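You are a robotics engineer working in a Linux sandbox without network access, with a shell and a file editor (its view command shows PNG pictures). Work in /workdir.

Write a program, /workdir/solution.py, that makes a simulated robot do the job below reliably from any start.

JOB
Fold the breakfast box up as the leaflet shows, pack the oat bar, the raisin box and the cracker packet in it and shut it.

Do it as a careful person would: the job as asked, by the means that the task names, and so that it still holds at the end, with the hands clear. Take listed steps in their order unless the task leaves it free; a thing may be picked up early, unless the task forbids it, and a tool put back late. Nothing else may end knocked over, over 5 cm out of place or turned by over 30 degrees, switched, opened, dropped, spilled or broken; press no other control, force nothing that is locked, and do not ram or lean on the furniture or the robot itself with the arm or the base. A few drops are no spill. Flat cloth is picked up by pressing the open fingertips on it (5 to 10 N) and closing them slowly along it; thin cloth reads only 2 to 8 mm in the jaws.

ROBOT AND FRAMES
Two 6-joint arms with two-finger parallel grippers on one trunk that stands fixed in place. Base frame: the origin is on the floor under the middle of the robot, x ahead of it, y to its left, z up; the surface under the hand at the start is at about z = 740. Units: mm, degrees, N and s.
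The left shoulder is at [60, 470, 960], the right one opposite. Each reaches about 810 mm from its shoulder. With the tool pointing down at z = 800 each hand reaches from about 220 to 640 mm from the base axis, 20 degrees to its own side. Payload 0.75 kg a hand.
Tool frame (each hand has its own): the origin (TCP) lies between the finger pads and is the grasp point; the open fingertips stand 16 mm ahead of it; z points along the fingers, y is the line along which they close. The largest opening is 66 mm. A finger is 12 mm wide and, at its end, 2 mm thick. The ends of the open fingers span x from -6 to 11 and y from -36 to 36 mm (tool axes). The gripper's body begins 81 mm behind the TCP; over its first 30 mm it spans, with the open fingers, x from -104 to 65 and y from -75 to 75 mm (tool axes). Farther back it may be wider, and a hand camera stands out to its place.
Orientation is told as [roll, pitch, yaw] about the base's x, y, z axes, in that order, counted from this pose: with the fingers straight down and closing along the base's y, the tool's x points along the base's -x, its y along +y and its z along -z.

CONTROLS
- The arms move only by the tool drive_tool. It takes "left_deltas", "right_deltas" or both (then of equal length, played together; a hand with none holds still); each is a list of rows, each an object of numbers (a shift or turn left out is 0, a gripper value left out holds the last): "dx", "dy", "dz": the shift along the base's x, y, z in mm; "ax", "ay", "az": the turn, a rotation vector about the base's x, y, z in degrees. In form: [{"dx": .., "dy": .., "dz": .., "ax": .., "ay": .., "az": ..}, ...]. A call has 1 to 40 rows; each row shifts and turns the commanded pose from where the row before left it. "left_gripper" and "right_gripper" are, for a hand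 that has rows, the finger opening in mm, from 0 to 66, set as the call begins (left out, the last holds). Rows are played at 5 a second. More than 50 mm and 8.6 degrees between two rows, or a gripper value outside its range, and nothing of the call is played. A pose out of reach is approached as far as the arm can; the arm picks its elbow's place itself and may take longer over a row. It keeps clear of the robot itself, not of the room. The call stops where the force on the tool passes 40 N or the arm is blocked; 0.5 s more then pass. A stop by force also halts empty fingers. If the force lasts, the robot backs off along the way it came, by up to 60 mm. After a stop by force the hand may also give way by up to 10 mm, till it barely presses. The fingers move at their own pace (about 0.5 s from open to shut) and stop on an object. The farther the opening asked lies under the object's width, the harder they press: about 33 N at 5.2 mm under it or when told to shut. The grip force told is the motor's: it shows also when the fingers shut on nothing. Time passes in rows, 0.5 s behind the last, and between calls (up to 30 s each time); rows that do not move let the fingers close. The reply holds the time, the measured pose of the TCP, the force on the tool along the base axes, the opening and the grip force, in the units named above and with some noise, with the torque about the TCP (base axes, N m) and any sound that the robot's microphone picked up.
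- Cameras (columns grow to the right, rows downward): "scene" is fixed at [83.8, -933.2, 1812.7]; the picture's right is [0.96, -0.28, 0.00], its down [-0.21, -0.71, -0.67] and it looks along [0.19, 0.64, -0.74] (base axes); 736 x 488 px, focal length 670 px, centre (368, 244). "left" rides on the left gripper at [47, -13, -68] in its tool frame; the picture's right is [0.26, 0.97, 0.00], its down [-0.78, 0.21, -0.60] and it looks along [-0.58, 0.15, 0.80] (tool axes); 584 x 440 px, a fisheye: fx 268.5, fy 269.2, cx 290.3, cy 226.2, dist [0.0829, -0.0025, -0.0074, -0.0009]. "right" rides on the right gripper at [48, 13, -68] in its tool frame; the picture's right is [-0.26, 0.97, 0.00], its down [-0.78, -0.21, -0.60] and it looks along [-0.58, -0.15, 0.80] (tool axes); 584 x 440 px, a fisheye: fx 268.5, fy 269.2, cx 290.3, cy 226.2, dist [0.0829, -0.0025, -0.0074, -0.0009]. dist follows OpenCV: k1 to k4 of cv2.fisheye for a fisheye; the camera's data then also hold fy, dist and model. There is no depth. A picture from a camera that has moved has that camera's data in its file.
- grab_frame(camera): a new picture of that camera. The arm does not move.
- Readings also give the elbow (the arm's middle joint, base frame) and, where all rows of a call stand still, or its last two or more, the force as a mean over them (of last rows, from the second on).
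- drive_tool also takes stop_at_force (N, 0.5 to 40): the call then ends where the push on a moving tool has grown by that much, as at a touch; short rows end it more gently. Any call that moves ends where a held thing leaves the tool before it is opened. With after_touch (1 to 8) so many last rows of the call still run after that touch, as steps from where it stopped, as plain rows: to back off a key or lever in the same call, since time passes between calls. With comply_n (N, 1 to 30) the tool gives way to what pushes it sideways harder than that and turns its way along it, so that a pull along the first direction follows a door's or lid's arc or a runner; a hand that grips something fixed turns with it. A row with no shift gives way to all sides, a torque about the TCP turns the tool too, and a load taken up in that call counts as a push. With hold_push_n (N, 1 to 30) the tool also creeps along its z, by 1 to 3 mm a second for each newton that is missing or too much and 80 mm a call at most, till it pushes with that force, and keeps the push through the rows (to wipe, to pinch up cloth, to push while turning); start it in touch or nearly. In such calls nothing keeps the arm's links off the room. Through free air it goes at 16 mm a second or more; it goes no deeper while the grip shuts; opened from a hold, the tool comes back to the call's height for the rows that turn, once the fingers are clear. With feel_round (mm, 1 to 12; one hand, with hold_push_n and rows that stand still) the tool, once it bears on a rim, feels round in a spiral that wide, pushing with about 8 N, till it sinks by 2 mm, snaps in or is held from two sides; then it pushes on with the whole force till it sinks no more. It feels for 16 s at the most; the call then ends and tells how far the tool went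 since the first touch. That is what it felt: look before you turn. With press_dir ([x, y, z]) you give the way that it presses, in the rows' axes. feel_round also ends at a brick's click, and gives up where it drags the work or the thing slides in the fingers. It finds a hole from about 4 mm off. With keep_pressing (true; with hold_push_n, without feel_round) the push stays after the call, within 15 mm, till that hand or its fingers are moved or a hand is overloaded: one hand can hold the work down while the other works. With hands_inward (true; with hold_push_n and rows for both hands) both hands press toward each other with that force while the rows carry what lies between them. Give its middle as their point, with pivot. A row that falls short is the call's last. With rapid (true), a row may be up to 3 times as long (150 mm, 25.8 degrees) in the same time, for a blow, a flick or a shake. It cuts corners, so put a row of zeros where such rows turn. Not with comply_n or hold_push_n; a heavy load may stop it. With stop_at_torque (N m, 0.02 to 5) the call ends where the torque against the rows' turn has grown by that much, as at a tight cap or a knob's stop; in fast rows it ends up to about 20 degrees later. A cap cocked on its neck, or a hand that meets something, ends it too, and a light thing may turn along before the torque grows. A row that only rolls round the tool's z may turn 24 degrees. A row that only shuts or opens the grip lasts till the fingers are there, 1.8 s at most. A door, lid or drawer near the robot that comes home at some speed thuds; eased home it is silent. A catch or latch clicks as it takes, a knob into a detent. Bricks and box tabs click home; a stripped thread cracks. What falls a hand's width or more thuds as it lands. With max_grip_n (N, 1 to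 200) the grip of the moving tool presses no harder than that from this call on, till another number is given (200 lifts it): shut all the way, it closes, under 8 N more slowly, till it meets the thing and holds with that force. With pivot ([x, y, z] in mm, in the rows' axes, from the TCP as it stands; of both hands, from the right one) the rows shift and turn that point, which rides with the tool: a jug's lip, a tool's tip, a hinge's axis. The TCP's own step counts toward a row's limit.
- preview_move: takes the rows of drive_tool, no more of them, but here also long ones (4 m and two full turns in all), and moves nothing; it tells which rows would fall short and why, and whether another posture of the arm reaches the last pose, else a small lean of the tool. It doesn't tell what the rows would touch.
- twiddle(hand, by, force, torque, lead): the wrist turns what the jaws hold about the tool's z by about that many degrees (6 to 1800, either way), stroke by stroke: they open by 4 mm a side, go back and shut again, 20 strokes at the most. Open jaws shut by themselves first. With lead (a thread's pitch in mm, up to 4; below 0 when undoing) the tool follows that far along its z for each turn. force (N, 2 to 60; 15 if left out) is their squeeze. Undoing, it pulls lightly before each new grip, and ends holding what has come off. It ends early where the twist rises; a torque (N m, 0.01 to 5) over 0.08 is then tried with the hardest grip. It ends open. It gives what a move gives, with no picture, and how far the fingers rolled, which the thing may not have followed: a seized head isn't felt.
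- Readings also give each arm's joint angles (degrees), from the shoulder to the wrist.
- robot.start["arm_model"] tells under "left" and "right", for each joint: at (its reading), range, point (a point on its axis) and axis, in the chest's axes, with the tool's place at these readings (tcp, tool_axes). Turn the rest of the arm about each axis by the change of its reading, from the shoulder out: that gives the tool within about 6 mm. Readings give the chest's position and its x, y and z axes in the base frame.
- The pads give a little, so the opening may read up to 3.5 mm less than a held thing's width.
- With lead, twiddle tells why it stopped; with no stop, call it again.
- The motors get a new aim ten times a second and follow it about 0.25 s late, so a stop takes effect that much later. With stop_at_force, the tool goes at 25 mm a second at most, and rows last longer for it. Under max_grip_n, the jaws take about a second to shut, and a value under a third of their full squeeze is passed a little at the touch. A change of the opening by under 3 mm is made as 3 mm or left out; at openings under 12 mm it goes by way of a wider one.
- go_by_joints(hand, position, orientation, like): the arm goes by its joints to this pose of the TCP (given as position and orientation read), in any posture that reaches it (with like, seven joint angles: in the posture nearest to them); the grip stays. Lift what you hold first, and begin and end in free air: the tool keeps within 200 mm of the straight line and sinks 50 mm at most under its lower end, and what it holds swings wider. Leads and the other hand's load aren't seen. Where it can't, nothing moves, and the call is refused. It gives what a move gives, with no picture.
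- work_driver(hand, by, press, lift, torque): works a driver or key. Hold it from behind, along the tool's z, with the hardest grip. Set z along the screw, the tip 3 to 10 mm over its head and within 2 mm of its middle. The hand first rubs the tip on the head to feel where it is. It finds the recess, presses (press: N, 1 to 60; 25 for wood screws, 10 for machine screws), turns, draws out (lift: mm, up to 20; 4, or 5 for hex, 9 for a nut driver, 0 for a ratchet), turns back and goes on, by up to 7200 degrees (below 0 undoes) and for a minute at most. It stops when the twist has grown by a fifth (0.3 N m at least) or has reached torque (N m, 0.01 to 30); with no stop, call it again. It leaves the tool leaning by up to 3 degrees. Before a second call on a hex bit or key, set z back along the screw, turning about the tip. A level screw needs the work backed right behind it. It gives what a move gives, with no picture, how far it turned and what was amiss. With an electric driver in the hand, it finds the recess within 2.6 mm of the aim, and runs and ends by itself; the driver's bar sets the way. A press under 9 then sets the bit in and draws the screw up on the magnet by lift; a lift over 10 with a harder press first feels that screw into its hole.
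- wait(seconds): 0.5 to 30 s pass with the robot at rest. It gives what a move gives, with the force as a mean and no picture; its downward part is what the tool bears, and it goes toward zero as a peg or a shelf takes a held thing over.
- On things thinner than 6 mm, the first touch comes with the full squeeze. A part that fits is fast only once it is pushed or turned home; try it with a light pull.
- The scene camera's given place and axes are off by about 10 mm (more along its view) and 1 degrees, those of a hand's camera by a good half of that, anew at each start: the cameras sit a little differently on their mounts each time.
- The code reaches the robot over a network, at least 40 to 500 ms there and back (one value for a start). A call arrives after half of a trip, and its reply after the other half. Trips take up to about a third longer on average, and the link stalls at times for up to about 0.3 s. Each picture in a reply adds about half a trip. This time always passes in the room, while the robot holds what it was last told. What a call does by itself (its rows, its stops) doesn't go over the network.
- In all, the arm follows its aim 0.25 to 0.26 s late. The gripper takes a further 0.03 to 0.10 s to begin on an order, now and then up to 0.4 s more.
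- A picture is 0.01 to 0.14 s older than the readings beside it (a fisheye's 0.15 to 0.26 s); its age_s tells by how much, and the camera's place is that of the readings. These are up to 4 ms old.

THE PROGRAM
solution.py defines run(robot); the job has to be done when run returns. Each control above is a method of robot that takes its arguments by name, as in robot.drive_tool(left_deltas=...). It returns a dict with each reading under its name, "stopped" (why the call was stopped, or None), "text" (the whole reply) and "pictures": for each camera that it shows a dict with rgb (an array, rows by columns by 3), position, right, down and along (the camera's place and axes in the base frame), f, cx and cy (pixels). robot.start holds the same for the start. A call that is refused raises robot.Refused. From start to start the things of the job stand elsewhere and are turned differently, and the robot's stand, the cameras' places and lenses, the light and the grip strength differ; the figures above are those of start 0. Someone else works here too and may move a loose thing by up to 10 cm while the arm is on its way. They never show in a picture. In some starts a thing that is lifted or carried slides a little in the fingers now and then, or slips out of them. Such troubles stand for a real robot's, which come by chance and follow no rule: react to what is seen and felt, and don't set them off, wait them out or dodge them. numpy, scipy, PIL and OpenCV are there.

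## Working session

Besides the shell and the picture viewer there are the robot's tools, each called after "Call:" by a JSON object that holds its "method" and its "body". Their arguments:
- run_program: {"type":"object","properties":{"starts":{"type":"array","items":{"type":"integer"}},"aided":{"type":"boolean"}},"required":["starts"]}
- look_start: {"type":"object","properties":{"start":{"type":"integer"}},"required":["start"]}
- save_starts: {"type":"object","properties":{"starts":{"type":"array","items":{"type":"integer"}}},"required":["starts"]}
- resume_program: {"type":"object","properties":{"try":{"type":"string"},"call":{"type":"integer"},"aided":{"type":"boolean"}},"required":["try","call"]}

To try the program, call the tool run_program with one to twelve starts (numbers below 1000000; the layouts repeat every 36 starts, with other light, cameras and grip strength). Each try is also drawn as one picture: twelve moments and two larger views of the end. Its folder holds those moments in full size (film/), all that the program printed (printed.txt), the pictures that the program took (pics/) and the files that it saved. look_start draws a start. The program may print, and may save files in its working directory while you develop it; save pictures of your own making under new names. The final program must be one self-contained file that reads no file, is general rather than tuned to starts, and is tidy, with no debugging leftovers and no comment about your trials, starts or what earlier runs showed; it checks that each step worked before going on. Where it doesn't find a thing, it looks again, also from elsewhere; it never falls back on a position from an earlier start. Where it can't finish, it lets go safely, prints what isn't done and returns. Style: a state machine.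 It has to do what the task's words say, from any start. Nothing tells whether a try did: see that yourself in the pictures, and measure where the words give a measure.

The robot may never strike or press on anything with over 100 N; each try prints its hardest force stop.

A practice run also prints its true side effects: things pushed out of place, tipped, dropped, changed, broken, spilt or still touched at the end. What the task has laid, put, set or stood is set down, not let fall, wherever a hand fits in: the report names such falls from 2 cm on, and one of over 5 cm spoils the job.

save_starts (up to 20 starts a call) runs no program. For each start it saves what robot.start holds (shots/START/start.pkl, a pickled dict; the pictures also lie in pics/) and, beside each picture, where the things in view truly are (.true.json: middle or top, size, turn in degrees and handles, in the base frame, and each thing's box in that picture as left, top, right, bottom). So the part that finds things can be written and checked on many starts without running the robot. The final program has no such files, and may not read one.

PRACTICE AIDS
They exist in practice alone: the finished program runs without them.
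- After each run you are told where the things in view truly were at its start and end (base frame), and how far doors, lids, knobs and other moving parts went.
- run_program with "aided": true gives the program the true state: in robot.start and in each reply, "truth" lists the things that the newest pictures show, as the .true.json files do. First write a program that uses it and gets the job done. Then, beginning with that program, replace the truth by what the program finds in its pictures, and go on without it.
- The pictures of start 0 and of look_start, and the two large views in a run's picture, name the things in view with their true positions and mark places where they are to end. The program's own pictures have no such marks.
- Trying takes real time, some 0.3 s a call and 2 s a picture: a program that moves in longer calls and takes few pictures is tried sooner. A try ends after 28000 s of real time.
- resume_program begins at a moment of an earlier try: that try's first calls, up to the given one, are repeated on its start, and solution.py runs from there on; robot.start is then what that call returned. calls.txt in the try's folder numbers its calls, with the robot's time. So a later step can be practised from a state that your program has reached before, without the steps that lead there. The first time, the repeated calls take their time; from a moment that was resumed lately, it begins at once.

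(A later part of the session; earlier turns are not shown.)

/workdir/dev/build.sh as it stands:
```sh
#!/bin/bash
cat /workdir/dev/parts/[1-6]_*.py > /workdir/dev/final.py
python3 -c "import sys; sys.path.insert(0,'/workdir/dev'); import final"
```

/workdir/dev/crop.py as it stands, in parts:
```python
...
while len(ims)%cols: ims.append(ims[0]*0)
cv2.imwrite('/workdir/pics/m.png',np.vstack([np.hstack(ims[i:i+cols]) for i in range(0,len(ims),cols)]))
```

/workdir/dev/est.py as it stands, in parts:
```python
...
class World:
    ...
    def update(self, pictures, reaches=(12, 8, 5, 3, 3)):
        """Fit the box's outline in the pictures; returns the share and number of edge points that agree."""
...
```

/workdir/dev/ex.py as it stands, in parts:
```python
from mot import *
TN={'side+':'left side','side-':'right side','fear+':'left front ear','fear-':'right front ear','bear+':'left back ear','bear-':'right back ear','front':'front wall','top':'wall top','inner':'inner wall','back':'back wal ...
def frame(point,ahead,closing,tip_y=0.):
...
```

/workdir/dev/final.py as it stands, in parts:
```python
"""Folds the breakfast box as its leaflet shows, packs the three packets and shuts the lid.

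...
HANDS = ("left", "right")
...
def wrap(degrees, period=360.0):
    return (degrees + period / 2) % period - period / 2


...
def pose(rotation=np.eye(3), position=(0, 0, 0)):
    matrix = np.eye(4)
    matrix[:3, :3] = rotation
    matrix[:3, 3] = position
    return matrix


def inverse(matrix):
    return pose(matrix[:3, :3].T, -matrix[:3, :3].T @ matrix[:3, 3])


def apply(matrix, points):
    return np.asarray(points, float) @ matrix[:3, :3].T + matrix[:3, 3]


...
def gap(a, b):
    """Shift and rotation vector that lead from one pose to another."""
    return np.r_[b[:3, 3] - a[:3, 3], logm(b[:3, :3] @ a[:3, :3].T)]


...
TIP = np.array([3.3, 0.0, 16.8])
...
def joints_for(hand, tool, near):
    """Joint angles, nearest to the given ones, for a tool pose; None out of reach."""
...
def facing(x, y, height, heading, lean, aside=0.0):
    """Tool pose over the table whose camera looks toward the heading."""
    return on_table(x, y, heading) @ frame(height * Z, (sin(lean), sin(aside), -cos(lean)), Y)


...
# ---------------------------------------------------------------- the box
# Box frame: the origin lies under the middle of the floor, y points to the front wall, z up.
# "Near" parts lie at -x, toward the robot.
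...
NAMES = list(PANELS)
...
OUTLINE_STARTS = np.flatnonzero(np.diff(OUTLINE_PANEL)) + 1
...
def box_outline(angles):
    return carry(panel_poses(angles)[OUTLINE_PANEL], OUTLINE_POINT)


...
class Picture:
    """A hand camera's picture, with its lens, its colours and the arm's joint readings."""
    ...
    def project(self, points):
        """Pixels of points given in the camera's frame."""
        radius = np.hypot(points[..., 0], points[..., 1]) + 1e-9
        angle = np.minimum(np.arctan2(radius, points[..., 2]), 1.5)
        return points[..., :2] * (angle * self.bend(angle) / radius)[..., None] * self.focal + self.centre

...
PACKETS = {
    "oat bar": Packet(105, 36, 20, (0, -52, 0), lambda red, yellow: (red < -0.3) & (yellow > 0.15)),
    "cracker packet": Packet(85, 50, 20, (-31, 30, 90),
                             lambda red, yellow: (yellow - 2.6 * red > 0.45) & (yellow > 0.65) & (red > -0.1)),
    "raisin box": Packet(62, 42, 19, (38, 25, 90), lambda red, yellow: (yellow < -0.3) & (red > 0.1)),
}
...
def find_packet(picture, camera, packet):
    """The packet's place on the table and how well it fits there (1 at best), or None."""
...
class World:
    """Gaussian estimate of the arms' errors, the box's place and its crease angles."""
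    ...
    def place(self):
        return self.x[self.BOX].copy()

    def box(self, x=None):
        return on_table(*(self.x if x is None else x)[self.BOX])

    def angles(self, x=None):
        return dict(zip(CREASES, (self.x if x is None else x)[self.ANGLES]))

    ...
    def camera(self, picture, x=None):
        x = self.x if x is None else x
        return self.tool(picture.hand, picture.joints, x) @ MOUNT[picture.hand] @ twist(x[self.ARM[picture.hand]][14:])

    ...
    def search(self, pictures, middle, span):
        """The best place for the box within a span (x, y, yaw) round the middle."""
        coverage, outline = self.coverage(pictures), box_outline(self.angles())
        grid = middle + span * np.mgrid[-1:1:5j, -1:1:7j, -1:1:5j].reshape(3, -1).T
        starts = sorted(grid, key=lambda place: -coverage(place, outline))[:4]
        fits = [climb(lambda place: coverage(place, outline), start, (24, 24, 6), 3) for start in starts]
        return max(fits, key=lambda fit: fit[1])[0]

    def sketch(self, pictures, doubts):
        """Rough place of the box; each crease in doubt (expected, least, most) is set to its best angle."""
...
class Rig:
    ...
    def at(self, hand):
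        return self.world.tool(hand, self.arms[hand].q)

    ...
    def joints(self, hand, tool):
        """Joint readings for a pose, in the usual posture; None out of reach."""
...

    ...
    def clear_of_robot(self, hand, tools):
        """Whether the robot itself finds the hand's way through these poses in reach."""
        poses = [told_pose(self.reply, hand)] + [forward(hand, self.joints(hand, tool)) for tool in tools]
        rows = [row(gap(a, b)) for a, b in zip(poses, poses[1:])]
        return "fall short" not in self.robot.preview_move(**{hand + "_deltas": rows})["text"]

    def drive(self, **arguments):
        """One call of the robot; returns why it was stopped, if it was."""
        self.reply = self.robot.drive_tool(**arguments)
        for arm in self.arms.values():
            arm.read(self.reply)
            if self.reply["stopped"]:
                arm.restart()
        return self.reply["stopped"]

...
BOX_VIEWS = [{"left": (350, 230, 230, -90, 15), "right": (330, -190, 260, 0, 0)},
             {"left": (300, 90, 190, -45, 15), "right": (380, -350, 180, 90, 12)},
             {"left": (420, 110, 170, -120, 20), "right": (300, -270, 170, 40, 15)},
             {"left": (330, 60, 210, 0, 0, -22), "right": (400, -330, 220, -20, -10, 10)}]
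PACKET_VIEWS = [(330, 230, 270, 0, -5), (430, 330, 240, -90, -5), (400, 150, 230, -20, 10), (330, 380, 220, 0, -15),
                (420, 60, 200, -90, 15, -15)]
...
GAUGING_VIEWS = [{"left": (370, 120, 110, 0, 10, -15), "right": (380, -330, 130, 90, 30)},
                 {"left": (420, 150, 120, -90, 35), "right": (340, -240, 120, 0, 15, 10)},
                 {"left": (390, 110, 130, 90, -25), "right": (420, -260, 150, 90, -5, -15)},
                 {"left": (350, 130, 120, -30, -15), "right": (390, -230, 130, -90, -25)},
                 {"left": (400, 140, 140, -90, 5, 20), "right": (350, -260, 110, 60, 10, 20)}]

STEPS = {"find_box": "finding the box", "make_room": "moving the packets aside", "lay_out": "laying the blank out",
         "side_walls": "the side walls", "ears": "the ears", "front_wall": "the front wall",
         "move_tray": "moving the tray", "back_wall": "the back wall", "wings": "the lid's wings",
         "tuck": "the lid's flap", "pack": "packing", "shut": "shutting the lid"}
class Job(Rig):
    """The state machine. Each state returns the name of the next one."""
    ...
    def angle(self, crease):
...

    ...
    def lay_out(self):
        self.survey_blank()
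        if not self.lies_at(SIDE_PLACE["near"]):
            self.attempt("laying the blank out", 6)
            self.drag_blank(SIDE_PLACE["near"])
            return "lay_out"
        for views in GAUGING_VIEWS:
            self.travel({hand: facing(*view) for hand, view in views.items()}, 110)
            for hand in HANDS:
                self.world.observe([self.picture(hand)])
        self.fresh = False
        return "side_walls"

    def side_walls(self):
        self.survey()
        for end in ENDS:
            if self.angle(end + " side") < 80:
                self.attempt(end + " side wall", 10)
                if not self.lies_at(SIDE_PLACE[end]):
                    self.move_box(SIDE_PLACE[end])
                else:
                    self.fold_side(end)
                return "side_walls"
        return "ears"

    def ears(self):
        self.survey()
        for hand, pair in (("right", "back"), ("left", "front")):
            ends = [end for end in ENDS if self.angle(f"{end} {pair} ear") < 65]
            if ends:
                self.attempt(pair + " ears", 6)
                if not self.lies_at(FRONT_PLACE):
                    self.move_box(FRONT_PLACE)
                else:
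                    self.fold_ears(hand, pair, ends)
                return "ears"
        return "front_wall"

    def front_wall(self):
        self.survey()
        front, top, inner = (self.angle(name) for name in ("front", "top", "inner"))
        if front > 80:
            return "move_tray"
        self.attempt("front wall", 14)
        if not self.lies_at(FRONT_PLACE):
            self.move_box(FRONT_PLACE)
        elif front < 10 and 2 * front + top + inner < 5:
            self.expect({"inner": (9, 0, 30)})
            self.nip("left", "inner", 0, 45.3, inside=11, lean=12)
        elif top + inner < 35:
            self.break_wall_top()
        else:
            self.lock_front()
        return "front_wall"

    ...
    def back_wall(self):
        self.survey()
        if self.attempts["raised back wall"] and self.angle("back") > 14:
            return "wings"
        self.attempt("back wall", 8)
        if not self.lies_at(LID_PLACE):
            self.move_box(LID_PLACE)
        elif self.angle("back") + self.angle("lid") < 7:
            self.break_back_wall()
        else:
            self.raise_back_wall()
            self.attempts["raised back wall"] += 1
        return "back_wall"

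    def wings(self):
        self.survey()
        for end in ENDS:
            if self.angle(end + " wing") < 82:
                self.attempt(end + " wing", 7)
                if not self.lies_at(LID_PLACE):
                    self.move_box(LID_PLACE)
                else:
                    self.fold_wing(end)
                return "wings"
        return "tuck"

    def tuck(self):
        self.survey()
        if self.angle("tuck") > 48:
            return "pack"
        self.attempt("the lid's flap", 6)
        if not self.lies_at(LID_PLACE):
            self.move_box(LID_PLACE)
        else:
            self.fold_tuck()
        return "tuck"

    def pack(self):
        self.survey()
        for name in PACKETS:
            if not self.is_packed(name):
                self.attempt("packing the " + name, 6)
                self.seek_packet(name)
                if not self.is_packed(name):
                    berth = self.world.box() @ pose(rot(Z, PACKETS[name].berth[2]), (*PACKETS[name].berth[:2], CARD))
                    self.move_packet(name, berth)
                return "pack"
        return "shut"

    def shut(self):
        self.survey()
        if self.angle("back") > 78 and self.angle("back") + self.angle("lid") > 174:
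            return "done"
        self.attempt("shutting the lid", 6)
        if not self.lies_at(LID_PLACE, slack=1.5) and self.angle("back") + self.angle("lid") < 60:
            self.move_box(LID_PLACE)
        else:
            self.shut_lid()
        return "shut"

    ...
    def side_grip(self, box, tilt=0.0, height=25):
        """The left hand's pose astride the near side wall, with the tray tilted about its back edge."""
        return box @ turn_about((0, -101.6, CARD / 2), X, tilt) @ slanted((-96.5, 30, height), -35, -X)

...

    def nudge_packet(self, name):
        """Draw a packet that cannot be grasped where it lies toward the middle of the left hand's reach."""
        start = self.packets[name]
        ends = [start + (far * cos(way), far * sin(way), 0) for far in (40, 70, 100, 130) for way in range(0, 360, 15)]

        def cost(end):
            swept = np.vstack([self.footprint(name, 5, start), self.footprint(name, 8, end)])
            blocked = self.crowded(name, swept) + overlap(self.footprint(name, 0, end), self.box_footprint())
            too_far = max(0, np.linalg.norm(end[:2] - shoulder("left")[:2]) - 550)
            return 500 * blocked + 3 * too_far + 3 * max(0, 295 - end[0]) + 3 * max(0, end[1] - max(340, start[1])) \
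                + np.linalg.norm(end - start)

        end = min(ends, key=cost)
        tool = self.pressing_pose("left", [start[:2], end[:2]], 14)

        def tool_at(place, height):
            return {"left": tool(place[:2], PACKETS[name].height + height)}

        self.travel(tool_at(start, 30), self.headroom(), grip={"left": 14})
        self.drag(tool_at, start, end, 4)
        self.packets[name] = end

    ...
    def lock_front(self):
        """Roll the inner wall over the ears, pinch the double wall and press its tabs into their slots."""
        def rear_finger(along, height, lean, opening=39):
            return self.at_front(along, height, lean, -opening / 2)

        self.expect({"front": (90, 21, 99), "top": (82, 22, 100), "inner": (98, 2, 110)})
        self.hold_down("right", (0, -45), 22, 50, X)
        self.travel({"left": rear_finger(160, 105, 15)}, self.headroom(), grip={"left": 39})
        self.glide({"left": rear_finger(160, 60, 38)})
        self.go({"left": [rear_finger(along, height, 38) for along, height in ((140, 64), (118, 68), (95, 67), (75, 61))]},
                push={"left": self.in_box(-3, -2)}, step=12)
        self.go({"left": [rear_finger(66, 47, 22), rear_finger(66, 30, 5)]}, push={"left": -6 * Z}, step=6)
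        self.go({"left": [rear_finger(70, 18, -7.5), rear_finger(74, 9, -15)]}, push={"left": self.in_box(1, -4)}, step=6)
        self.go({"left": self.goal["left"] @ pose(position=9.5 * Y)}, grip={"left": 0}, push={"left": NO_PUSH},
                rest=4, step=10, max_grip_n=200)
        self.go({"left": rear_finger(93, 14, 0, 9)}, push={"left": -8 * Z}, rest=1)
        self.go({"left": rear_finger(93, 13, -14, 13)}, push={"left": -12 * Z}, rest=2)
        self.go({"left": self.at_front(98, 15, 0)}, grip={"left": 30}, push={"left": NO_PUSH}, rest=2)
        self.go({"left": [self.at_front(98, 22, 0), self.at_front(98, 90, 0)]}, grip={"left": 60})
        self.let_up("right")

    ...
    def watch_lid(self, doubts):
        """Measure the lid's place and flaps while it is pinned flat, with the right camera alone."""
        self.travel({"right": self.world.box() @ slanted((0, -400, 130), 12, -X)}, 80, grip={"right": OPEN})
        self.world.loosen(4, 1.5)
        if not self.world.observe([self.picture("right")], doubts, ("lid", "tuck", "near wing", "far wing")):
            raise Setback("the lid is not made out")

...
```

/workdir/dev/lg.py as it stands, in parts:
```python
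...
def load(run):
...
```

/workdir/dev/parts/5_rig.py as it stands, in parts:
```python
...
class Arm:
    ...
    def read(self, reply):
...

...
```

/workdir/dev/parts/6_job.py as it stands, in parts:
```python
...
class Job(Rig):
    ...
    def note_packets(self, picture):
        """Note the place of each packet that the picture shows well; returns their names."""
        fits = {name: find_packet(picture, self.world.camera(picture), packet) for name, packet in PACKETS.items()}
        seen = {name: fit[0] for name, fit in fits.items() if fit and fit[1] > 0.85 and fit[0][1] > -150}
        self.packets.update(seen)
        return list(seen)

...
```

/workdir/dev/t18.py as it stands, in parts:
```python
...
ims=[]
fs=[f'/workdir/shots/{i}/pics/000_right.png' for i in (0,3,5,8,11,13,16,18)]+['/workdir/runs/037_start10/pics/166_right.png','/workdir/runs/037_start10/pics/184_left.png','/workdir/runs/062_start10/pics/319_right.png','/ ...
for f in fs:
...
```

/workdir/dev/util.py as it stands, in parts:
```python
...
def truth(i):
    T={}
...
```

```bash
cd /workdir; wc -l dev/parts/*; cat > dev/harness.py <<'E'
import sys,pickle,copy,time,traceback,json,os
sys.path.insert(0,'/workdir/dev')
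import final
from final import *
TN={'far side':'left side','near side':'right side','far front ear':'left front ear','near front ear':'right front ear','far back ear':'left back ear','near back ear':'right back ear','front':'front wall','top':'wall top','inner':'inner wall','back':'back wall','lid':'lid','far wing':'left lid wing','near wing':'right lid wing','tuck':'lid flap'}
SH={k:''.join(w[0] for w in k.split()) if ' ' in k else k for k in TN}
def fmt(a): return '['+' '.join('%.0f'%v if abs(v)>=20 else '%.1f'%v for v in np.ravel(a))+']'
class Proxy:
    def __init__(s,robot): s.robot=robot; s.start=robot.start; s.Refused=robot.Refused; s.n=0; s.truth={}; s.f=open('log.txt','w'); s.t=robot.start['time_s']; s.take(robot.start)
    def take(s,r):
        for t in r.get('truth',[]): s.truth[t['name']]=dict(t,n=s.n)
        s.t=r.get('time_s',s.t)
    def say(s,*a): print(*[fmt(v) if isinstance(v,np.ndarray) else v for v in a],file=s.f,flush=True)
    def __getattr__(s,k):
        def call(**kw):
            r=getattr(s.robot,k)(**kw); s.n+=1; s.take(r)
            if k=='drive_tool':
                if r['stopped']: s.say('   STOP',s.n,r['stopped'][:150])
                for l in r['text'].split('\n'):
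                    if l.startswith('heard') or 'short' in l: s.say('   TEXT',s.n,l[:200])
            if k=='preview_move' and 'short' in r['text']: s.say('   PREVIEW',r['text'][:200].replace('\n','|'))
            return r
        return call
def true_place(T):
    b=T['breakfast box']; ref={'front wall':(0,125.7),'back wall':(0,-125.7),'left side':(120.65,0),'right side':(-120.65,0),'inner wall':(0,180),'lid':(0,-246.4)}
    A=[(0,0)];B=[b['centre'][:2]]
    for k,v in ref.items():
        t=T.get('breakfast box '+k)
        if t and t['n']==b['n'] and t['centre'][2]<743 and abs(t['now'])<2: A.append(v);B.append(t['centre'][:2])
    if len(A)<3: return np.r_[b['centre'][:2],wrap(b['yaw']-180)]
    A=np.array(A)@[1,1j];B=np.array(B)@[1,1j]
    z=((B-B.mean())*np.conj(A-A.mean())).sum(); z/=abs(z); c=B.mean()-z*A.mean()
    return np.array([c.real,c.imag,np.degrees(np.angle(z))])
class Dev(Job):
    verbose=()
    def say(s,*a): s.robot.say(*a)
    def picture(s,hand):
        p=super().picture(hand); p.file=os.getcwd()+'/pics/%03d_%s.png'%(s.robot.n,hand); return p
    def true_angles(s): return {k:s.robot.truth['breakfast box '+v]['now'] for k,v in TN.items() if 'breakfast box '+v in s.robot.truth}
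    def report(s,tag):
        T=s.robot.truth
        if 'breakfast box' not in T: return s.say(tag,s.robot.n,s.world.place(),getattr(s.world,'fit',''),*['%s %.0f'%(SH[k],v) for k,v in s.world.angles().items() if abs(v)>1])
        tp=true_place(T); ta=s.true_angles(); out=[]
        for k,v in s.world.angles().items():
            t=ta.get(k)
            if t is not None and (abs(v-t)>3 or (k in s.changed and abs(t)>1)): out.append('%s %.0f/%s'%(SH[k],v,t if T['breakfast box '+TN[k]]['n']>=s.robot.n-1 else '(%s)'%t))
        s.say(tag,s.robot.n,'t%d'%s.robot.t,s.world.place(),'err',s.world.place()-tp,'tilt%d'%T['breakfast box']['tilt'] if T['breakfast box']['tilt'] else '','%d/%d'%tuple(getattr(s.world,'fit',(0,0))),*out)
    def survey(s):
        was=s.fresh; s.changed=list(s.doubts)
        try: super().survey()
        finally:
            if not was: s.report('  survey')
    def watch_lid(s,d):
        s.changed=list(d)
        try: super().watch_lid(d)
        finally: s.report('  lid')
    def survey_blank(s):
        s.changed=[]; super().survey_blank(); s.report('  blank')
    def note_packets(s,p):
        pickle.dump((s.world,p.file,p.hand,p.joints,dict(s.robot.truth)),open('pk_%03d.pkl'%s.robot.n,'wb'))
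        seen=super().note_packets(p); T=s.robot.truth
        s.say('  packets',s.robot.n,*['%s %s%s'%(n[:3],fmt(s.packets[n].round()),'e'+fmt(np.r_[s.packets[n][:2]-T[n]['centre'][:2],wrap(s.packets[n][2]-T[n]['yaw'],180)]) if n in T else '') for n in seen])
        return seen
    def go(s,goals,*a,**kw):
        super().go(goals,*a,**kw)
        fr=sys._getframe(1); 
        while fr.f_code.co_name in('glide','travel','swing','insist','press','drag'): fr=fr.f_back
        if fr.f_code.co_name in s.verbose:
            B=s.world.box(); ta=s.true_angles(); out=[]
            for h in goals: out+=[h[0],apply(inverse(B)@s.at(h),TIP),'e',B[:3,:3].T@gap(s.goal[h],s.at(h))[:3],'F',(B[:3,:3].T@s.arms[h].force).round().astype(int).tolist(),'w%.0f'%s.arms[h].width]
            b=s.robot.truth.get('breakfast box')
            s.say('    %s:%d'%(fr.f_code.co_name,fr.f_lineno-fr.f_code.co_firstlineno),s.robot.n,*out,*['%s=%s'%(SH[k],ta.get(k)) for k in s.doubts],*(b['centre'][:2] if b else ''))
    def step(s):
        d={k:v for k,v in s.__dict__.items() if k not in('robot','reply')}
        pickle.dump((d,s.robot.n,s.robot.truth),open('step_%03d.pkl'%s.robot.n,'wb'))
        if s.state in s.stop: raise KeyboardInterrupt
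        s.say(s.state.upper(),s.robot.n); super().step()
    def attempt(s,name,limit): return super().attempt(name,min(limit,s.limit if name.startswith('setback') else s.tries))
for name in ('drag_blank','move_box','nudge_packet','move_packet','nip','sweep','fold_ears','break_wall_top','lock_front','break_back_wall','raise_back_wall','fold_wing','fold_tuck','shut_lid','let_go'):
    def wrapped(s,*a,_n=name,**k):
        s.say('  >',_n,*[v for v in a if isinstance(v,(str,list))]); return getattr(Job,_n)(s,*a,**k)
    setattr(Dev,name,wrapped)
_obs=World.observe
def observe(w,pictures,doubts=None,panels=NAMES):
    J=CUR[0]; before=copy.deepcopy(w); ok=_obs(w,pictures,doubts,panels)
    pickle.dump((before,[(p.file,p.hand,p.joints) for p in pictures],doubts,panels,dict(J.robot.truth),w),open('obs_%03d.pkl'%J.robot.n,'wb'))
    if not ok or J.state in('find_box','lay_out') and 'cal' in J.verbose: J.changed=[]; J.report('  observe %s'%ok)
    return ok
CUR=[None]
def dev_run(robot,resume=None,stop=(),verbose=(),limit=3,tries=99,before=None):
    P=Proxy(robot); J=Dev(P); CUR[0]=J; World.observe=observe; J.changed=[]
    final.print=lambda *a: (P.say('PRINT',*a),print(*a))
    if resume:
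        d,P.n,T=pickle.load(open('/workdir/runs/'+resume,'rb')); J.__dict__.update(d); P.truth=T
    J.stop,J.verbose,J.limit,J.tries=stop,verbose,limit,tries
    try:
        if before: before(J)
        J.run()
    except KeyboardInterrupt: pass
    except Exception: P.say(traceback.format_exc()[-900:])
    P.say('END',P.n,'t',P.t)
E
cat > solution.py <<'E'
import sys; sys.path.insert(0,'/workdir/dev')
from harness import *
def run(robot): dev_run(robot,stop=('side_walls',),verbose=('cal',))
E
cat > dev/off2.py <<'E'
from harness import *
import glob
def loadpic(f,hand,joints):
    d=json.load(open(f[:-4]+'.json')); d['rgb']=cv2.imread(f)[...,::-1]
    p=Picture(d,hand,joints); p.file=f; p.rgb=d['rgb']; return p
def tile(ims,cols,out='/workdir/pics/m.png'):
    h=max(i.shape[0] for i in ims); w=max(i.shape[1] for i in ims); rows=(len(ims)+cols-1)//cols
    M=np.zeros((rows*h,cols*w,3),np.uint8)
    for k,im in enumerate(ims): M[k//cols*h:k//cols*h+im.shape[0],k%cols*w:k%cols*w+im.shape[1]]=im
    cv2.imwrite(out,M)
def draw(w,p,scale=1):
    im=cv2.resize(p.rgb[...,::-1].copy(),None,fx=scale,fy=scale,interpolation=cv2.INTER_CUBIC if scale>1 else cv2.INTER_AREA)
    px=p.project(apply(inverse(w.camera(p))@w.box(),box_outline(w.angles())))
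    for o in np.split(px,OUTLINE_STARTS): cv2.polylines(im,[np.round(((o+.5)*scale-.5)*16).astype(np.int32)],True,(255,0,0),1,cv2.LINE_AA,4)
    im=im[::-1,::-1].copy(); cv2.putText(im,os.path.basename(p.file)[:-4],(3,14),0,0.5,(0,255,255),1); return im
np.set_printoptions(precision=1,suppress=True,linewidth=200)
E
cd dev; cat > t19.py <<'E'
from off2 import *
class R: pass
for i in (0,3,13):
    r=R(); r.start=pickle.load(open(f'/workdir/shots/{i}/start.pkl','rb')); J=Job(r)
    for vs in BOX_VIEWS+GAUGING_VIEWS:
        if i==0: print([J.joints(h,facing(*v)) for h,v in vs.items()])
    if i==0: print([J.joints('left',facing(*v)) for v in PACKET_VIEWS])
    p=Picture(r.start['pictures']['right'],'right',J.arms['right'].q); t=time.time()
    J.world.x[World.BOX]=J.world.search([p],np.array([390,-125,0]),(100,160,28)); print(J.world.place(),time.time()-t)
    print(J.world.observe([p]),J.world.fit,J.world.place(),time.time()-t)
    for h in HANDS:
        p=Picture(r.start['pictures'][h],h,J.arms[h].q); t=time.time()
        print({n:find_packet(p,J.world.camera(p),k) for n,k in PACKETS.items()},time.time()-t)
E
python3 t19.py
```

```text
  236 dev/parts/1_geo.py
  116 dev/parts/2_box.py
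  167 dev/parts/3_vis.py
  147 dev/parts/4_est.py
  236 dev/parts/5_rig.py
  793 dev/parts/6_job.py
 1695 total
[array([ 32.8,  -0.7, 106.3,  13.7,  66.7, -61.8]), array([45.7,  6.4, 90.2,  0. , 83.3, 45.7])]
[array([59.4, 11. , 99. , -4.5, 55.5, 16.5]), array([ 13.7,  -0.4, 115.6,  13.2,  62.5, -82.1])]
[array([ 37. ,  30.6,  73.4,  20.6,  74.4, -88.3]), array([ 39.8, -11.8, 130.9,   0.1,  45.9,  -0.3])]
[array([50.7, 16.3, 88.8, 14.9, 59.6, 44.9]), array([ 14. ,   5.5, 100.7,  14.1,  77. ,  31.3])]
[array([ 46.9,  19.2, 104.5,   4.4,  39. ,  42.6]), array([   6.2,    6.2,  123.8,   38.3,   53.3, -108.1])]
[array([ 28.9,  22.1, 103.9,  45.1,  45.2, -91.4]), array([ 40.2,   1.5, 128.2,  -3.6,  32.6,  41.7])]
[array([ 38.8,  21.4,  99.2,  27. ,  46.4, 112.2]), array([ 37.1,  11.7, 106.7, -15.7,  53.8, -45. ])]
[array([47.3, 35. , 75. ,  4.4, 84.3, 16.3]), array([ 23.8,  11.5, 114.7,  31.5,  47.7,  93.5])]
[array([ 49.4,  18.2, 100. , -15.3,  46.7, -30.7]), array([ 23.7,  13.7, 114.4,  24.9,  58.1, -52.4])]
[array([39.4,  3.8, 92. ,  3.2, 88.1, 39.2]), array([ 23.7,   9.4,  90.3,  -4.6,  82.3, -65.6]), array([45. , 15.8, 83.5, -4.4, 71.7, 26.1]), array([ 15.3,  -0.8, 108.7,   3.9,  86.6,  14.6]), array([ 40.9,  42.9,  46.3,  20.7,  92.2, -50.4])]
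[ 369.  -107.7  -19.8] 0.06797575950622559
True (np.int64(126), 126) [332.  -75.9 -21.1] 0.17890191078186035
{'oat bar': (array([224.8, 205.9, 106.4]), np.float64(0.8938923395445134)), 'cracker packet': (array([494.1, 185.6, 198. ]), np.float64(0.9068852459016393)), 'raisin box': (array([377.9, 193.8, -74.5]), np.float64(0.8458029197080291))} 0.15692830085754395
{'oat bar': None, 'cracker packet': (array([471.2, 204.9, 313.1]), np.float64(0.5272471861223156)), 'raisin box': (array([355.8, 221.4, 287.3]), np.float64(0.8208616780045351))} 0.11625003814697266
[ 467. -291.    8.] 0.06473875045776367
True (np.int64(192), 194) [ 475.  -255.6    7.4] 0.17567896842956543
{'oat bar': (array([510.9, 188.9, -69.6]), np.float64(0.9011194029758077)), 'cracker packet': (array([360.5, 104.2, 360.8]), np.float64(0.9050019387359441)), 'raisin box': (array([292.8,  16.5,  44.3]), np.float64(0.9647199046466148))} 0.15552425384521484
{'oat bar': (array([530. , 224.7, -71.2]), np.float64(0.9392478302796528)), 'cracker packet': (array([381.7, 126.7,   9.2]), np.float64(0.9552766685562684)), 'raisin box': (array([305. ,  62. , 313.8]), np.float64(0.8317460317460318))} 0.22659993171691895
[ 485.  -167.    19.8] 0.06696605682373047
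True (np.int64(177), 180) [ 483.2 -174.6   20.1] 0.17928647994995117
{'oat bar': (array([542. , 422.1,  54.6]), np.float64(0.4352941138888983)), 'cracker packet': (array([631.9, 106.2, 164.8]), np.float64(0.9303599374021909)), 'raisin box': (array([473.8, 205.8, 218.4]), np.float64(0.8331900257953568))} 0.25933384895324707
{'oat bar': None, 'cracker packet': None, 'raisin box': (array([461.3, 220.9,  55.8]), np.float64(0.7621832358674464))} 0.05288505554199219
```

```bash
cd /workdir; sed -i 's/fit\[1\] > 0.85/fit[1] > 0.75/' dev/parts/6_job.py; bash dev/build.sh; cat > dev/L.sh <<'E'
#!/bin/bash
# logs of the newest run number (or the one given), optionally filtered
n=${1:-$(ls /workdir/runs | tail -1 | cut -c1-3)}
for d in /workdir/runs/${n}_*; do echo "== $(basename $d)"; grep -v '^$' $d/log.txt | sed 's/  */ /g' | cut -c1-230; done
E
chmod +x dev/L.sh
```

```text
(no output)
```

Call:
{"method": "run_program", "body": {"starts": [3,10], "aided": true}}

```text
start 3: the program ran to its end; ended at 244 s after 121 calls; force stops 0; side effects: none; picture: runs/070_start3/film.png
truly, at the start (base frame, mm): breakfast box middle [464.0, -266.0, 741.0], turned -172.0 degrees; oat bar middle [506.0, 202.0, 750.0], turned 112.0 degrees; breakfast box inside top [464.0, -268.0, 743.0], turned -172.0 degrees; raisin box middle [305.0, 15.0, 749.0], turned -134.0 degrees; cracker packet middle [364.0, 107.0, 750.0], turned -175.0 degrees; breakfast box right side middle [344.0, -284.0, 741.0], turned to 0.0 degrees (shut 90.0, open 0.0); breakfast box right front ear middle [326.0, -158.0, 741.0], turned to -0.0 degrees (shut 90.0, open 0.0); breakfast box front wall middle [445.0, -142.0, 741.0], turned to -0.0 degrees (shut 90.0, open 0.0); breakfast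 box right back ear middle [363.0, -408.0, 741.0], turned to 0.0 degrees (shut 90.0, open 0.0); breakfast box back wall middle [482.0, -391.0, 741.0], turned to -0.0 degrees (shut 90.0, open 0.0); breakfast box wall top middle [441.0, -115.0, 741.0], turned to 0.0 degrees (shut 90.0, open 0.0); breakfast box inner wall middle [438.0, -88.0, 741.0], turned to 0.0 degrees (shut 90.0, open 0.0); breakfast box left side middle [583.0, -249.0, 741.0], turned to 0.0 degrees (shut 90.0, open 0.0); breakfast box left front ear middle [564.0, -123.0, 741.0], turned to -0.0 degrees (shut 90.0, open 0.0); breakfast box left back ear middle [601.0, -373.0, 741.0], turned to 0.0 degrees (shut 90.0, open 0.0); breakfast box right lid wing middle [390.0, -529.0, 741.0], turned to 0.0 degrees (shut 90.0, open 0.0)
truly, at the end (base frame, mm): breakfast box middle [407.0, -88.0, 741.0], turned -177.0 degrees; oat bar middle [584.0, 343.0, 750.0], turned 179.0 degrees; breakfast box inside top [407.0, -90.0, 743.0], turned -177.0 degrees; raisin box middle [464.0, 345.0, 749.0], turned 0.0 degrees; cracker packet middle [362.0, 338.0, 750.0], turned 180.0 degrees; breakfast box inner wall middle [398.0, 92.0, 742.0], turned to 0.0 degrees (shut 90.0, open 0.0); breakfast box wall top middle [400.0, 65.0, 742.0], turned to -0.1 degrees (shut 90.0, open 0.0); breakfast box lid middle [419.0, -334.0, 741.0], turned to -0.0 degrees (shut 90.0, open 0.0); breakfast box front wall middle [401.0, 37.0, 742.0], turned to 0.0 degrees (shut 90.0, open 0.0); breakfast box right lid wing middle [309.0, -343.0, 742.0], turned to 0.3 degrees (shut 90.0, open 0.0); breakfast box back wall middle [413.0, -214.0, 741.0], turned to 0.0 degrees (shut 90.0, open 0.0); breakfast box left front ear middle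 [521.0, 45.0, 742.0], turned to 0.0 degrees (shut 90.0, open 0.0); breakfast box right front ear middle [281.0, 33.0, 742.0], turned to 0.0 degrees (shut 90.0, open 0.0); breakfast box right back ear middle [293.0, -219.0, 742.0], turned to 0.1 degrees (shut 90.0, open 0.0); breakfast box lid flap middle [425.0, -450.0, 742.0], turned to 0.5 degrees (shut 90.0, open 0.0); breakfast box left lid wing middle [530.0, -332.0, 742.0], turned to 0.2 degrees (shut 90.0, open 0.0)
truly, parts that move: breakfast box right side turns from 90 (shut) to 0 (open) degrees: 0 at the start, 0 to 0.1 on the way, 0.1 at the end; breakfast box right front ear turns from 90 (shut) to 0 (open) degrees: -0 at the start, -0 to -0 on the way, 0 at the end; breakfast box front wall turns from 90 (shut) to 0 (open) degrees: -0 at the start, -0 to -0 on the way, 0 at the end; breakfast box right back ear turns from 90 (shut) to 0 (open) degrees: 0 at the start, 0 to 0.1 on the way, 0.1 at the end; breakfast box back wall turns from 90 (shut) to 0 (open) degrees: -0 at the start, -0.1 to -0 on the way, 0 at the end; breakfast box wall top turns from 90 (shut) to 0 (open) degrees: 0 at the start, -0.1 to 0 on the way, -0.1 at the end; breakfast box inner wall turns from 90 (shut) to 0 (open) degrees: 0 at the start, 0 to 0.1 on the way, 0 at the end; breakfast box left side turns from 90 (shut) to 0 (open) degrees: 0 at the start, 0 to 0 on the way, 0 at the end
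Setback at finding the box: a hand is held off its goal
Setback at laying the blank out: the box has been moved
Setback at laying the blank out: the box has been moved
Setback at laying the blank out: the box has been moved
Gave up (setbacks at laying the blank out: 3 tries). Not done: laying the blank out, the side walls, the ears, the front wall, moving the tray, the back wall, the lid's wings, the lid's flap, packing, shutting the lid.

start 10: the program ran to its end; ended at 129 s after 59 calls; force stops 0; side effects: none; picture: runs/070_start10/film.png
truly, at the start (base frame, mm): breakfast box middle [335.0, -22.0, 741.0], turned 175.0 degrees; oat bar middle [253.0, 392.0, 750.0], turned -6.0 degrees; breakfast box inside top [335.0, -24.0, 743.0], turned 175.0 degrees; raisin box middle [420.0, 389.0, 749.0], turned 81.0 degrees; cracker packet middle [583.0, 158.0, 750.0], turned 11.0 degrees; breakfast box right side middle [215.0, -12.0, 741.0], turned to 0.0 degrees (shut 90.0, open 0.0); breakfast box back wall middle [324.0, -148.0, 741.0], turned to -0.0 degrees (shut 90.0, open 0.0); breakfast box front wall middle [346.0, 103.0, 741.0], turned to -0.0 degrees (shut 90.0, open 0.0); breakfast box right back ear middle [204.0, -136.0, 741.0], turned to 0.0 degrees (shut 90.0, open 0.0); breakfast box right front ear middle [226.0, 115.0, 741.0], turned to -0.0 degrees (shut 90.0, open 0.0); breakfast box wall top middle [348.0, 130.0, 741.0], turned to -0.0 degrees (shut 90.0, open 0.0); breakfast box left side middle [455.0, -33.0, 741.0], turned to 0.0 degrees (shut 90.0, open 0.0); breakfast box inner wall middle [351.0, 157.0, 741.0], turned to 0.0 degrees (shut 90.0, open 0.0); breakfast box left back ear middle [444.0, -158.0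, 741.0], turned to 0.0 degrees (shut 90.0, open 0.0); breakfast box left front ear middle [466.0, 94.0, 741.0], turned to -0.0 degrees (shut 90.0, open 0.0); breakfast box lid middle [313.0, -268.0, 741.0], turned to 0.0 degrees (shut 90.0, open 0.0)
truly, at the end (base frame, mm): breakfast box middle [385.0, -50.0, 742.0], turned 179.0 degrees; oat bar middle [253.0, 392.0, 750.0], turned -6.0 degrees; raisin box middle [420.0, 389.0, 749.0], turned 81.0 degrees; cracker packet middle [517.0, 350.0, 750.0], turned 0.0 degrees; breakfast box lid middle [379.0, -296.0, 741.0], turned to 0.0 degrees (shut 90.0, open 0.0); breakfast box back wall middle [382.0, -176.0, 742.0], turned to -0.0 degrees (shut 90.0, open 0.0); breakfast box inner wall middle [389.0, 130.0, 742.0], turned to 0.1 degrees (shut 90.0, open 0.0); breakfast box right lid wing middle [268.0, -297.0, 742.0], turned to 0.1 degrees (shut 90.0, open 0.0); breakfast box wall top middle [388.0, 103.0, 742.0], turned to -0.1 degrees (shut 90.0, open 0.0); breakfast box front wall middle [387.0, 76.0, 742.0], turned to 0.0 degrees (shut 90.0, open 0.0); breakfast box right back ear middle [261.0, -173.0, 742.0], turned to 0.0 degrees (shut 90.0, open 0.0); breakfast box left lid wing middle [490.0, -302.0, 742.0], turned to 0.1 degrees (shut 90.0, open 0.0); breakfast box lid flap middle [377.0, -412.0, 742.0], turned to 0.2 degrees (shut 90.0, open 0.0); breakfast box right front ear middle [267.0, 80.0, 742.0], turned to 0.0 degrees (shut 90.0, open 0.0); breakfast box left front ear middle [508.0, 75.0, 742.0], turned to 0.0 degrees (shut 90.0, open 0.0); breakfast box left back ear middle [502.0, -178.0, 742.0], turned to 0.0 degrees (shut 90.0, open 0.0)
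truly, parts that move: breakfast box right side turns from 90 (shut) to 0 (open) degrees: 0 at the start, 0 to 0 on the way, -0 at the end; breakfast box back wall turns from 90 (shut) to 0 (open) degrees: -0 at the start, -0 to -0 on the way, -0 at the end; breakfast box front wall turns from 90 (shut) to 0 (open) degrees: -0 at the start, -0 to -0 on the way, 0 at the end; breakfast box right back ear turns from 90 (shut) to 0 (open) degrees: 0 at the start, 0 to 0 on the way, 0 at the end; breakfast box right front ear turns from 90 (shut) to 0 (open) degrees: -0 at the start, -0 to -0 on the way, 0 at the end; breakfast box wall top turns from 90 (shut) to 0 (open) degrees: -0 at the start, -0.1 to -0 on the way, -0.1 at the end; breakfast box left side turns from 90 (shut) to 0 (open) degrees: 0 at the start, 0 to 0 on the way, 0 at the end; breakfast box inner wall turns from 90 (shut) to 0 (open) degrees: 0 at the start, 0 to 0.1 on the way, 0.1 at the end
```

```bash
cd /workdir; dev/L.sh
```

```text
== 070_start10
FIND_BOX 0
 observe True 2 t3 [341 -16.6 -8.1] err [5.8 5.8 -3.0] 118/119
 observe True 3 t3 [343 -22 -5.3] err [8.0 -0.0 -0.2] 183/184
 observe True 5 t11 [341 -22 -5.8] err [5.8 0.6 -0.8] 150/156
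 observe True 6 t11 [341 -23 -5.7] err [6.0 -0.2 -0.7] 112/115
 observe True 8 t17 [341 -23 -5.6] err [5.7 -0.6 -0.5] 123/124
 observe True 9 t17 [343 -24 -5.9] err [8.0 -1.8 -0.8] 126/131
 observe True 11 t24 [342 -25 -6.0] err [7.0 -2.2 -0.9] 118/119
 observe True 12 t24 [341 -25 -5.9] err [6.2 -2.4 -0.8] 131/131
MAKE_ROOM 12
 packets 14 oat [266 392 -6.0]e[12.8 -0.2 -0.4] cra [598 151 189]e[14.7 -7.2 -2.3]
 packets 16 oat [266 391 353]e[13.4 -0.6 -0.6] cra [599 150 189]e[15.6 -7.5 -1.9]
 packets 18 oat [265 384 177]e[12.1 -8.2 3.4] cra [596 145 192]e[13.4 -13.5 1.0] rai [434 383 81]e[13.9 -6.2 -0.4]
 packets 20 cra [594 150 188]e[10.7 -8.0 -2.9]
 > move_packet cracker packet
 packets 23 cra [591 150 191]e[7.8 -7.8 -0.5]
 packets 32 cra [531 351 -3.0]e[13.8 0.9 -2.6] rai [429 385 80]e[9.0 -4.0 -1.2]
MAKE_ROOM 32
LAY_OUT 32
 observe True 35 t71 [342 -25 -5.9] err [6.6 -2.4 -0.9] 254/262
 blank 35 t71 [342 -25 -5.9] err [6.6 -2.4 -0.9] 254/262
 > drag_blank
LAY_OUT 41
 observe True 44 t91 [391 -53 -2.1] err [6.2 -2.9 -0.9] 222/226
 blank 44 t91 [391 -53 -2.1] err [6.2 -2.9 -0.9] 222/226
 observe True 46 t96 [391 -53 -2.0] err [5.9 -3.1 -0.8] 70/72
 observe True 47 t96 [391 -53 -2.1] err [5.8 -2.8 -0.8] 102/103
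 observe True 49 t104 [391 -53 -2.1] err [5.8 -2.7 -0.8] 109/111
 observe True 50 t104 [390 -53 -2.1] err [5.7 -3.0 -0.8] 97/100
 observe True 52 t113 [391 -53 -2.1] err [6.1 -3.0 -0.9] 66/66
 observe True 53 t113 [391 -53 -2.1] err [6.3 -2.9 -0.8] 94/95
 observe True 55 t120 [392 -53 -2.2] err [7.0 -3.4 -0.9] 63/63
 observe True 56 t120 [392 -53 -2.2] err [6.8 -3.3 -0.9] 85/86
 observe True 58 t128 [392 -53 -2.2] err [6.8 -3.2 -0.9] 105/107
 observe True 59 t128 [391 -53 -2.2] err [6.6 -3.4 -0.9] 83/84
END 59 t 128.4
== 070_start3
FIND_BOX 0
PRINT Setback at finding the box: a hand is held off its goal
 > let_go
FIND_BOX 8
 observe True 11 t17 [473 -259 7.3] err [8.9 7.0 -1.0] 178/178
 observe True 12 t17 [465 -261 8.6] err [1.5 5.8 0.3] 219/221
 observe True 14 t25 [465 -257 8.4] err [1.1 9.2 0.1] 129/130
 observe True 15 t25 [465 -258 8.4] err [1.6 8.2 0.1] 121/124
 observe True 17 t31 [466 -260 8.7] err [2.2 6.6 0.3] 162/165
 observe True 18 t31 [466 -260 8.7] err [2.6 6.0 0.3] 163/164
 observe True 21 t40 [468 -260 8.8] err [4.1 6.3 0.4] 164/167
 observe True 22 t40 [468 -260 8.9] err [3.9 6.0 0.5] 161/162
MAKE_ROOM 22
 packets 24 oat [509 211 295]e[2.5 9.4 2.9] cra [366 115 6.0]e[1.7 7.8 1.3]
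 packets 26 oat [508 211 294]e[1.8 9.0 1.6] cra [364 115 7.0]e[0.2 7.7 1.8]
 packets 28 oat [507 209 112]e[1.3 6.8 -0.5]
 packets 30 oat [505 211 113]e[-1.0 9.4 0.7] cra [366 103 187]e[1.8 -3.6 2.3]
 packets 32 cra [366 114 7.0]e[1.7 6.6 1.7] rai [304 17.0 235]e[-1.4 1.7 8.5]
 packets 34 oat [508 212 114]e[2.1 10.0 1.5] cra [364 115 6.0]e[0.3 7.8 0.9]
 > move_packet cracker packet
 packets 37 oat [511 211 -67]e[4.9 8.9 0.9] cra [363 111 6.0]e[-1.2 4.4 1.3]
 packets 46 oat [508 207 114]e[1.7 5.1 1.8] cra [358 346 0.0]e[-3.7 7.9 0.2]
MAKE_ROOM 46
 packets 48 oat [512 213 110]e[6.0 10.9 -2.1] rai [307 19.0 228]e[2.2 4.0 1.7]
 > move_packet raisin box
 packets 51 rai [307 18.0 226]e[1.9 3.3 0.1]
 packets 60 rai [460 352 0.0]e[-3.5 6.9 0.4]
MAKE_ROOM 60
 packets 62 oat [503 210 113]e[-2.6 7.6 0.7] rai [461 358 354]e[-2.7 12.7 -5.6]
 > move_packet oat bar
 packets 65 oat [505 209 113]e[-0.8 7.2 0.7]
 packets 74 oat [580 358 360]e[-3.9 14.9 0.9]
MAKE_ROOM 74
LAY_OUT 74
 observe True 78 t147 [468 -260 8.8] err [3.9 5.9 0.5] 253/256
 blank 78 t147 [468 -260 8.8] err [3.9 5.9 0.5] 253/256
 > drag_blank
LAY_OUT 85
 observe True 88 t173 [409 -82 3.3] err [1.6 6.2 0.5] 207/215
 blank 88 t173 [409 -82 3.3] err [1.6 6.2 0.5] 207/215
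 > drag_blank
PRINT Setback at laying the blank out: the box has been moved
 > let_go
LAY_OUT 94
 observe True 97 t191 [409 -82 3.3] err [1.8 5.6 0.5] 223/227
 blank 97 t191 [409 -82 3.3] err [1.8 5.6 0.5] 223/227
 > drag_blank
PRINT Setback at laying the blank out: the box has been moved
 > let_go
LAY_OUT 103
 observe True 106 t210 [409 -83 3.3] err [1.8 5.2 0.5] 222/227
 blank 106 t210 [409 -83 3.3] err [1.8 5.2 0.5] 222/227
 > drag_blank
PRINT Setback at laying the blank out: the box has been moved
 > let_go
LAY_OUT 112
 observe True 115 t230 [409 -83 3.2] err [1.9 5.1 0.4] 223/228
 blank 115 t230 [409 -83 3.2] err [1.9 5.1 0.4] 223/228
 > drag_blank
 > let_go
PRINT Gave up (setbacks at laying the blank out: 3 tries). Not done: laying the blank out, the side walls, the ears, the front wall, moving the tray, the back wall, the lid's wings, the lid's flap, packing, shutting the lid.
END 121 t 243.4
```

```bash
cd /workdir/dev; ls ../runs/070_start3/pics | grep png | tr '\n' ' '; cat > t20.py <<'E'
from off2 import *
r='../runs/070_start3/'
w=pickle.load(open(r+'obs_088.pkl','rb'))[-1]
d=json.load(open(r+'pics/090_left.json'))
def joints_of(f,hand):
    d=json.load(open(f[:-4]+'.json')); C=pose(Rotation.from_matrix(np.array([d['right'],d['down'],d['along']]).T).as_matrix(),d['position'])
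    return joints_for(hand,C@inverse(MOUNT[hand]),USUAL_JOINTS)
f=r+'pics/090_left.png'; p=loadpic(f,'left',joints_of(f,'left'))
pl=w.sketch([p],{}); print(pl,w.place())
ev=cv2.resize(cv2.cvtColor((p.card*127+128).astype(np.uint8),cv2.COLOR_GRAY2BGR),None,fx=2,fy=2)[::-1,::-1]
ims=[draw(w,p),ev]
# packet close-ups
for run,n in (('070_start3',37),('070_start3',51),('070_start3',65),('070_start10',23)):
    w,f,h,q,T=pickle.load(open(f'../runs/{run}/pk_{n:03d}.pkl','rb')); p=loadpic(f,h,q)
    print({k:(lambda r:r and (r[0],round(r[1],2)))(find_packet(p,w.camera(p),v)) for k,v in PACKETS.items()})
    ims.append(p.rgb[::-1,::-1,::-1])
tile(ims,3)
E
python3 t20.py
```

```text
000_left.png 000_right.png 000_scene.png 014_right.png 015_left.png 018_right.png 019_left.png 022_right.png 023_left.png 027_right.png 028_left.png 031_left.png 033_left.png 036_left.png 039_left.png 041_left.png 044_left.png 047_left.png 059_left.png 062_left.png 066_left.png 078_left.png 080_left.png 084_left.png 094_left.png 098_left.png 099_right.png 103_left.png 111_left.png 112_right.png 115_left.png 122_left.png 123_right.png 126_left.png 133_left.png 134_right.png 136_left.png 143_left.png 144_right.png 147_left.png Traceback (most recent call last):
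  File "/workdir/dev/t20.py", line 4, in <module>
    d=json.load(open(r+'pics/090_left.json'))
                ~~~~^^^^^^^^^^^^^^^^^^^^^^^^
FileNotFoundError: [Errno 2] No such file or directory: '../runs/070_start3/pics/090_left.json'
```

View /workdir/pics/m.png

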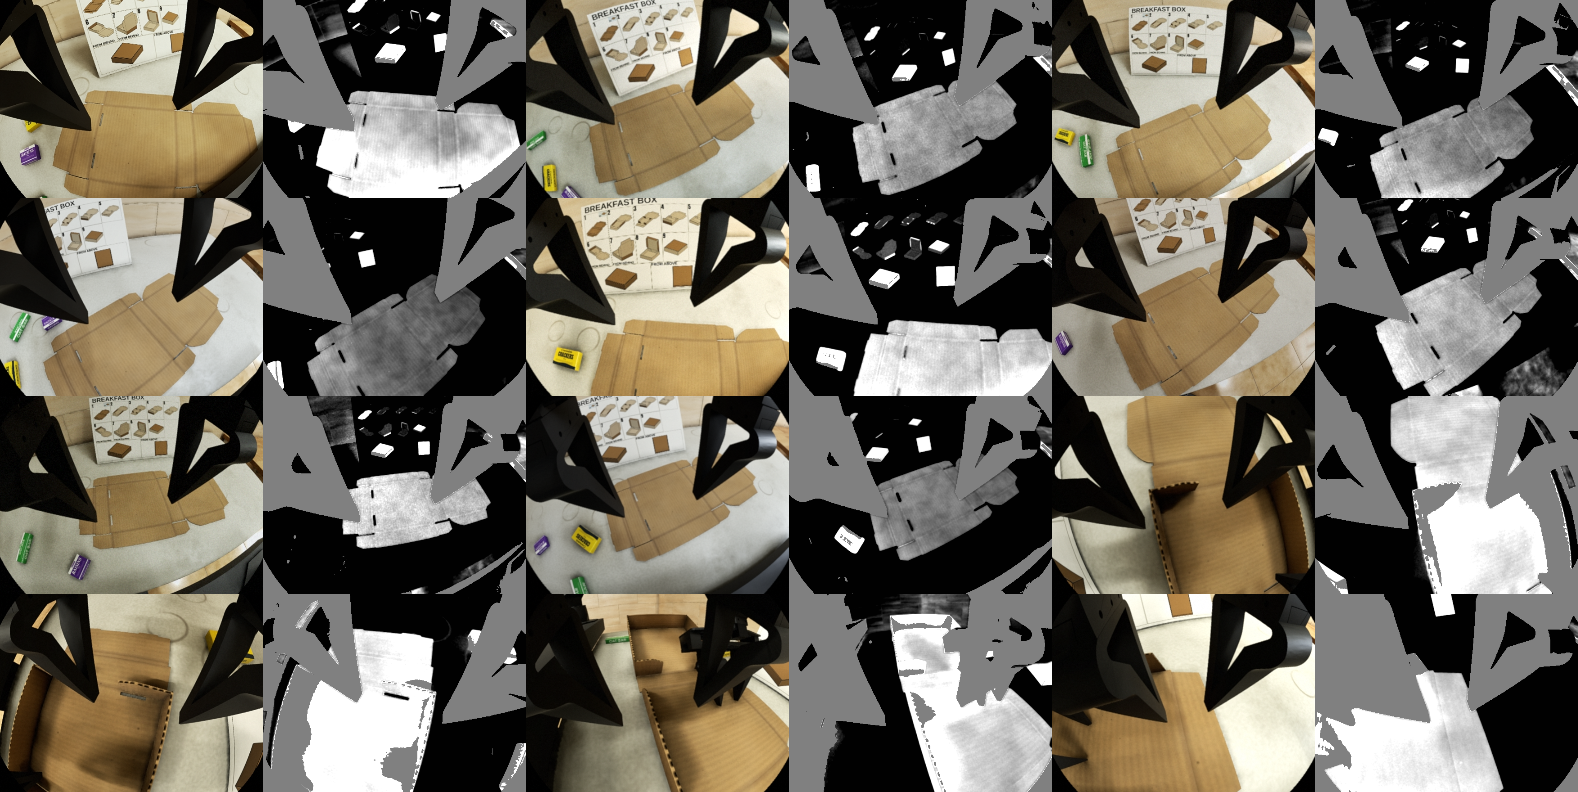

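```bash
cd /workdir/dev; python3 - <<'E'
s=open('harness.py').read()
s=s.replace("""        p=super().picture(hand); p.file=os.getcwd()+'/pics/%03d_%s.png'%(s.robot.n,hand); return p
""","""        data=s.robot.grab_frame(camera=hand)['pictures'][hand]; p=Picture(data,hand,s.arms[hand].q)
        p.file=os.getcwd()+'/im_%03d.pkl'%s.robot.n; pickle.dump((data,hand,p.joints,s.world,dict(s.robot.truth)),open(p.file,'wb')); return p
""")
open('harness.py','w').write(s)
s=open('off2.py').read()
s=s.replace("""def loadpic(f,hand,joints):
    d=json.load(open(f[:-4]+'.json')); d['rgb']=cv2.imread(f)[...,::-1]
    p=Picture(d,hand,joints); p.file=f; p.rgb=d['rgb']; return p
""","""def loadpic(f,hand=None,joints=None):
    if f.endswith('pkl'): d,hand,joints,w,T=pickle.load(open(f,'rb'))
    else: d=json.load(open(f[:-4]+'.json')); d['rgb']=cv2.imread(f)[...,::-1]; w=T=None
    p=Picture(d,hand,joints); p.file=f; p.rgb=np.asarray(d['rgb']); p.world=w; p.truth=T; return p
def evid(p): return cv2.resize(cv2.cvtColor((p.card*127+128).astype(np.uint8),cv2.COLOR_GRAY2BGR),None,fx=2,fy=2)[::-1,::-1]
""")
open('off2.py','w').write(s)
s=open('t20.py').read()
s=s.replace("d=json.load(open(r+'pics/090_left.json'))\n","").replace('090_left','115_left')
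s=s.replace("(('070_start3',37),('070_start3',51),('070_start3',65),('070_start10',23))","(('070_start3',37),('070_start3',51),('070_start3',65),('070_start3',32))").replace("p=loadpic(f,h,q)","p=loadpic(r+'pics/%03d_left.png'%{37:47,51:66,65:84,32:41}[n],h,q)")
open('t20.py','w').write(s)
E
python3 t20.py
```

```text
[360.7 -83.4  -2.7] [408.7 -81.9   3.3]
{'oat bar': (array([510.9, 210.9, -67.1]), np.float64(0.96)), 'cracker packet': (array([362.8, 111.4,   6.3]), np.float64(0.92)), 'raisin box': None}
{'oat bar': None, 'cracker packet': None, 'raisin box': (array([306.9,  18.3, 226.1]), np.float64(0.96))}
{'oat bar': (array([505.2, 209.2, 112.7]), np.float64(0.88)), 'cracker packet': None, 'raisin box': None}
{'oat bar': None, 'cracker packet': (array([365.7, 113.6,   6.7]), np.float64(0.93)), 'raisin box': (array([303.6,  16.7, 234.5]), np.float64(0.82))}
```

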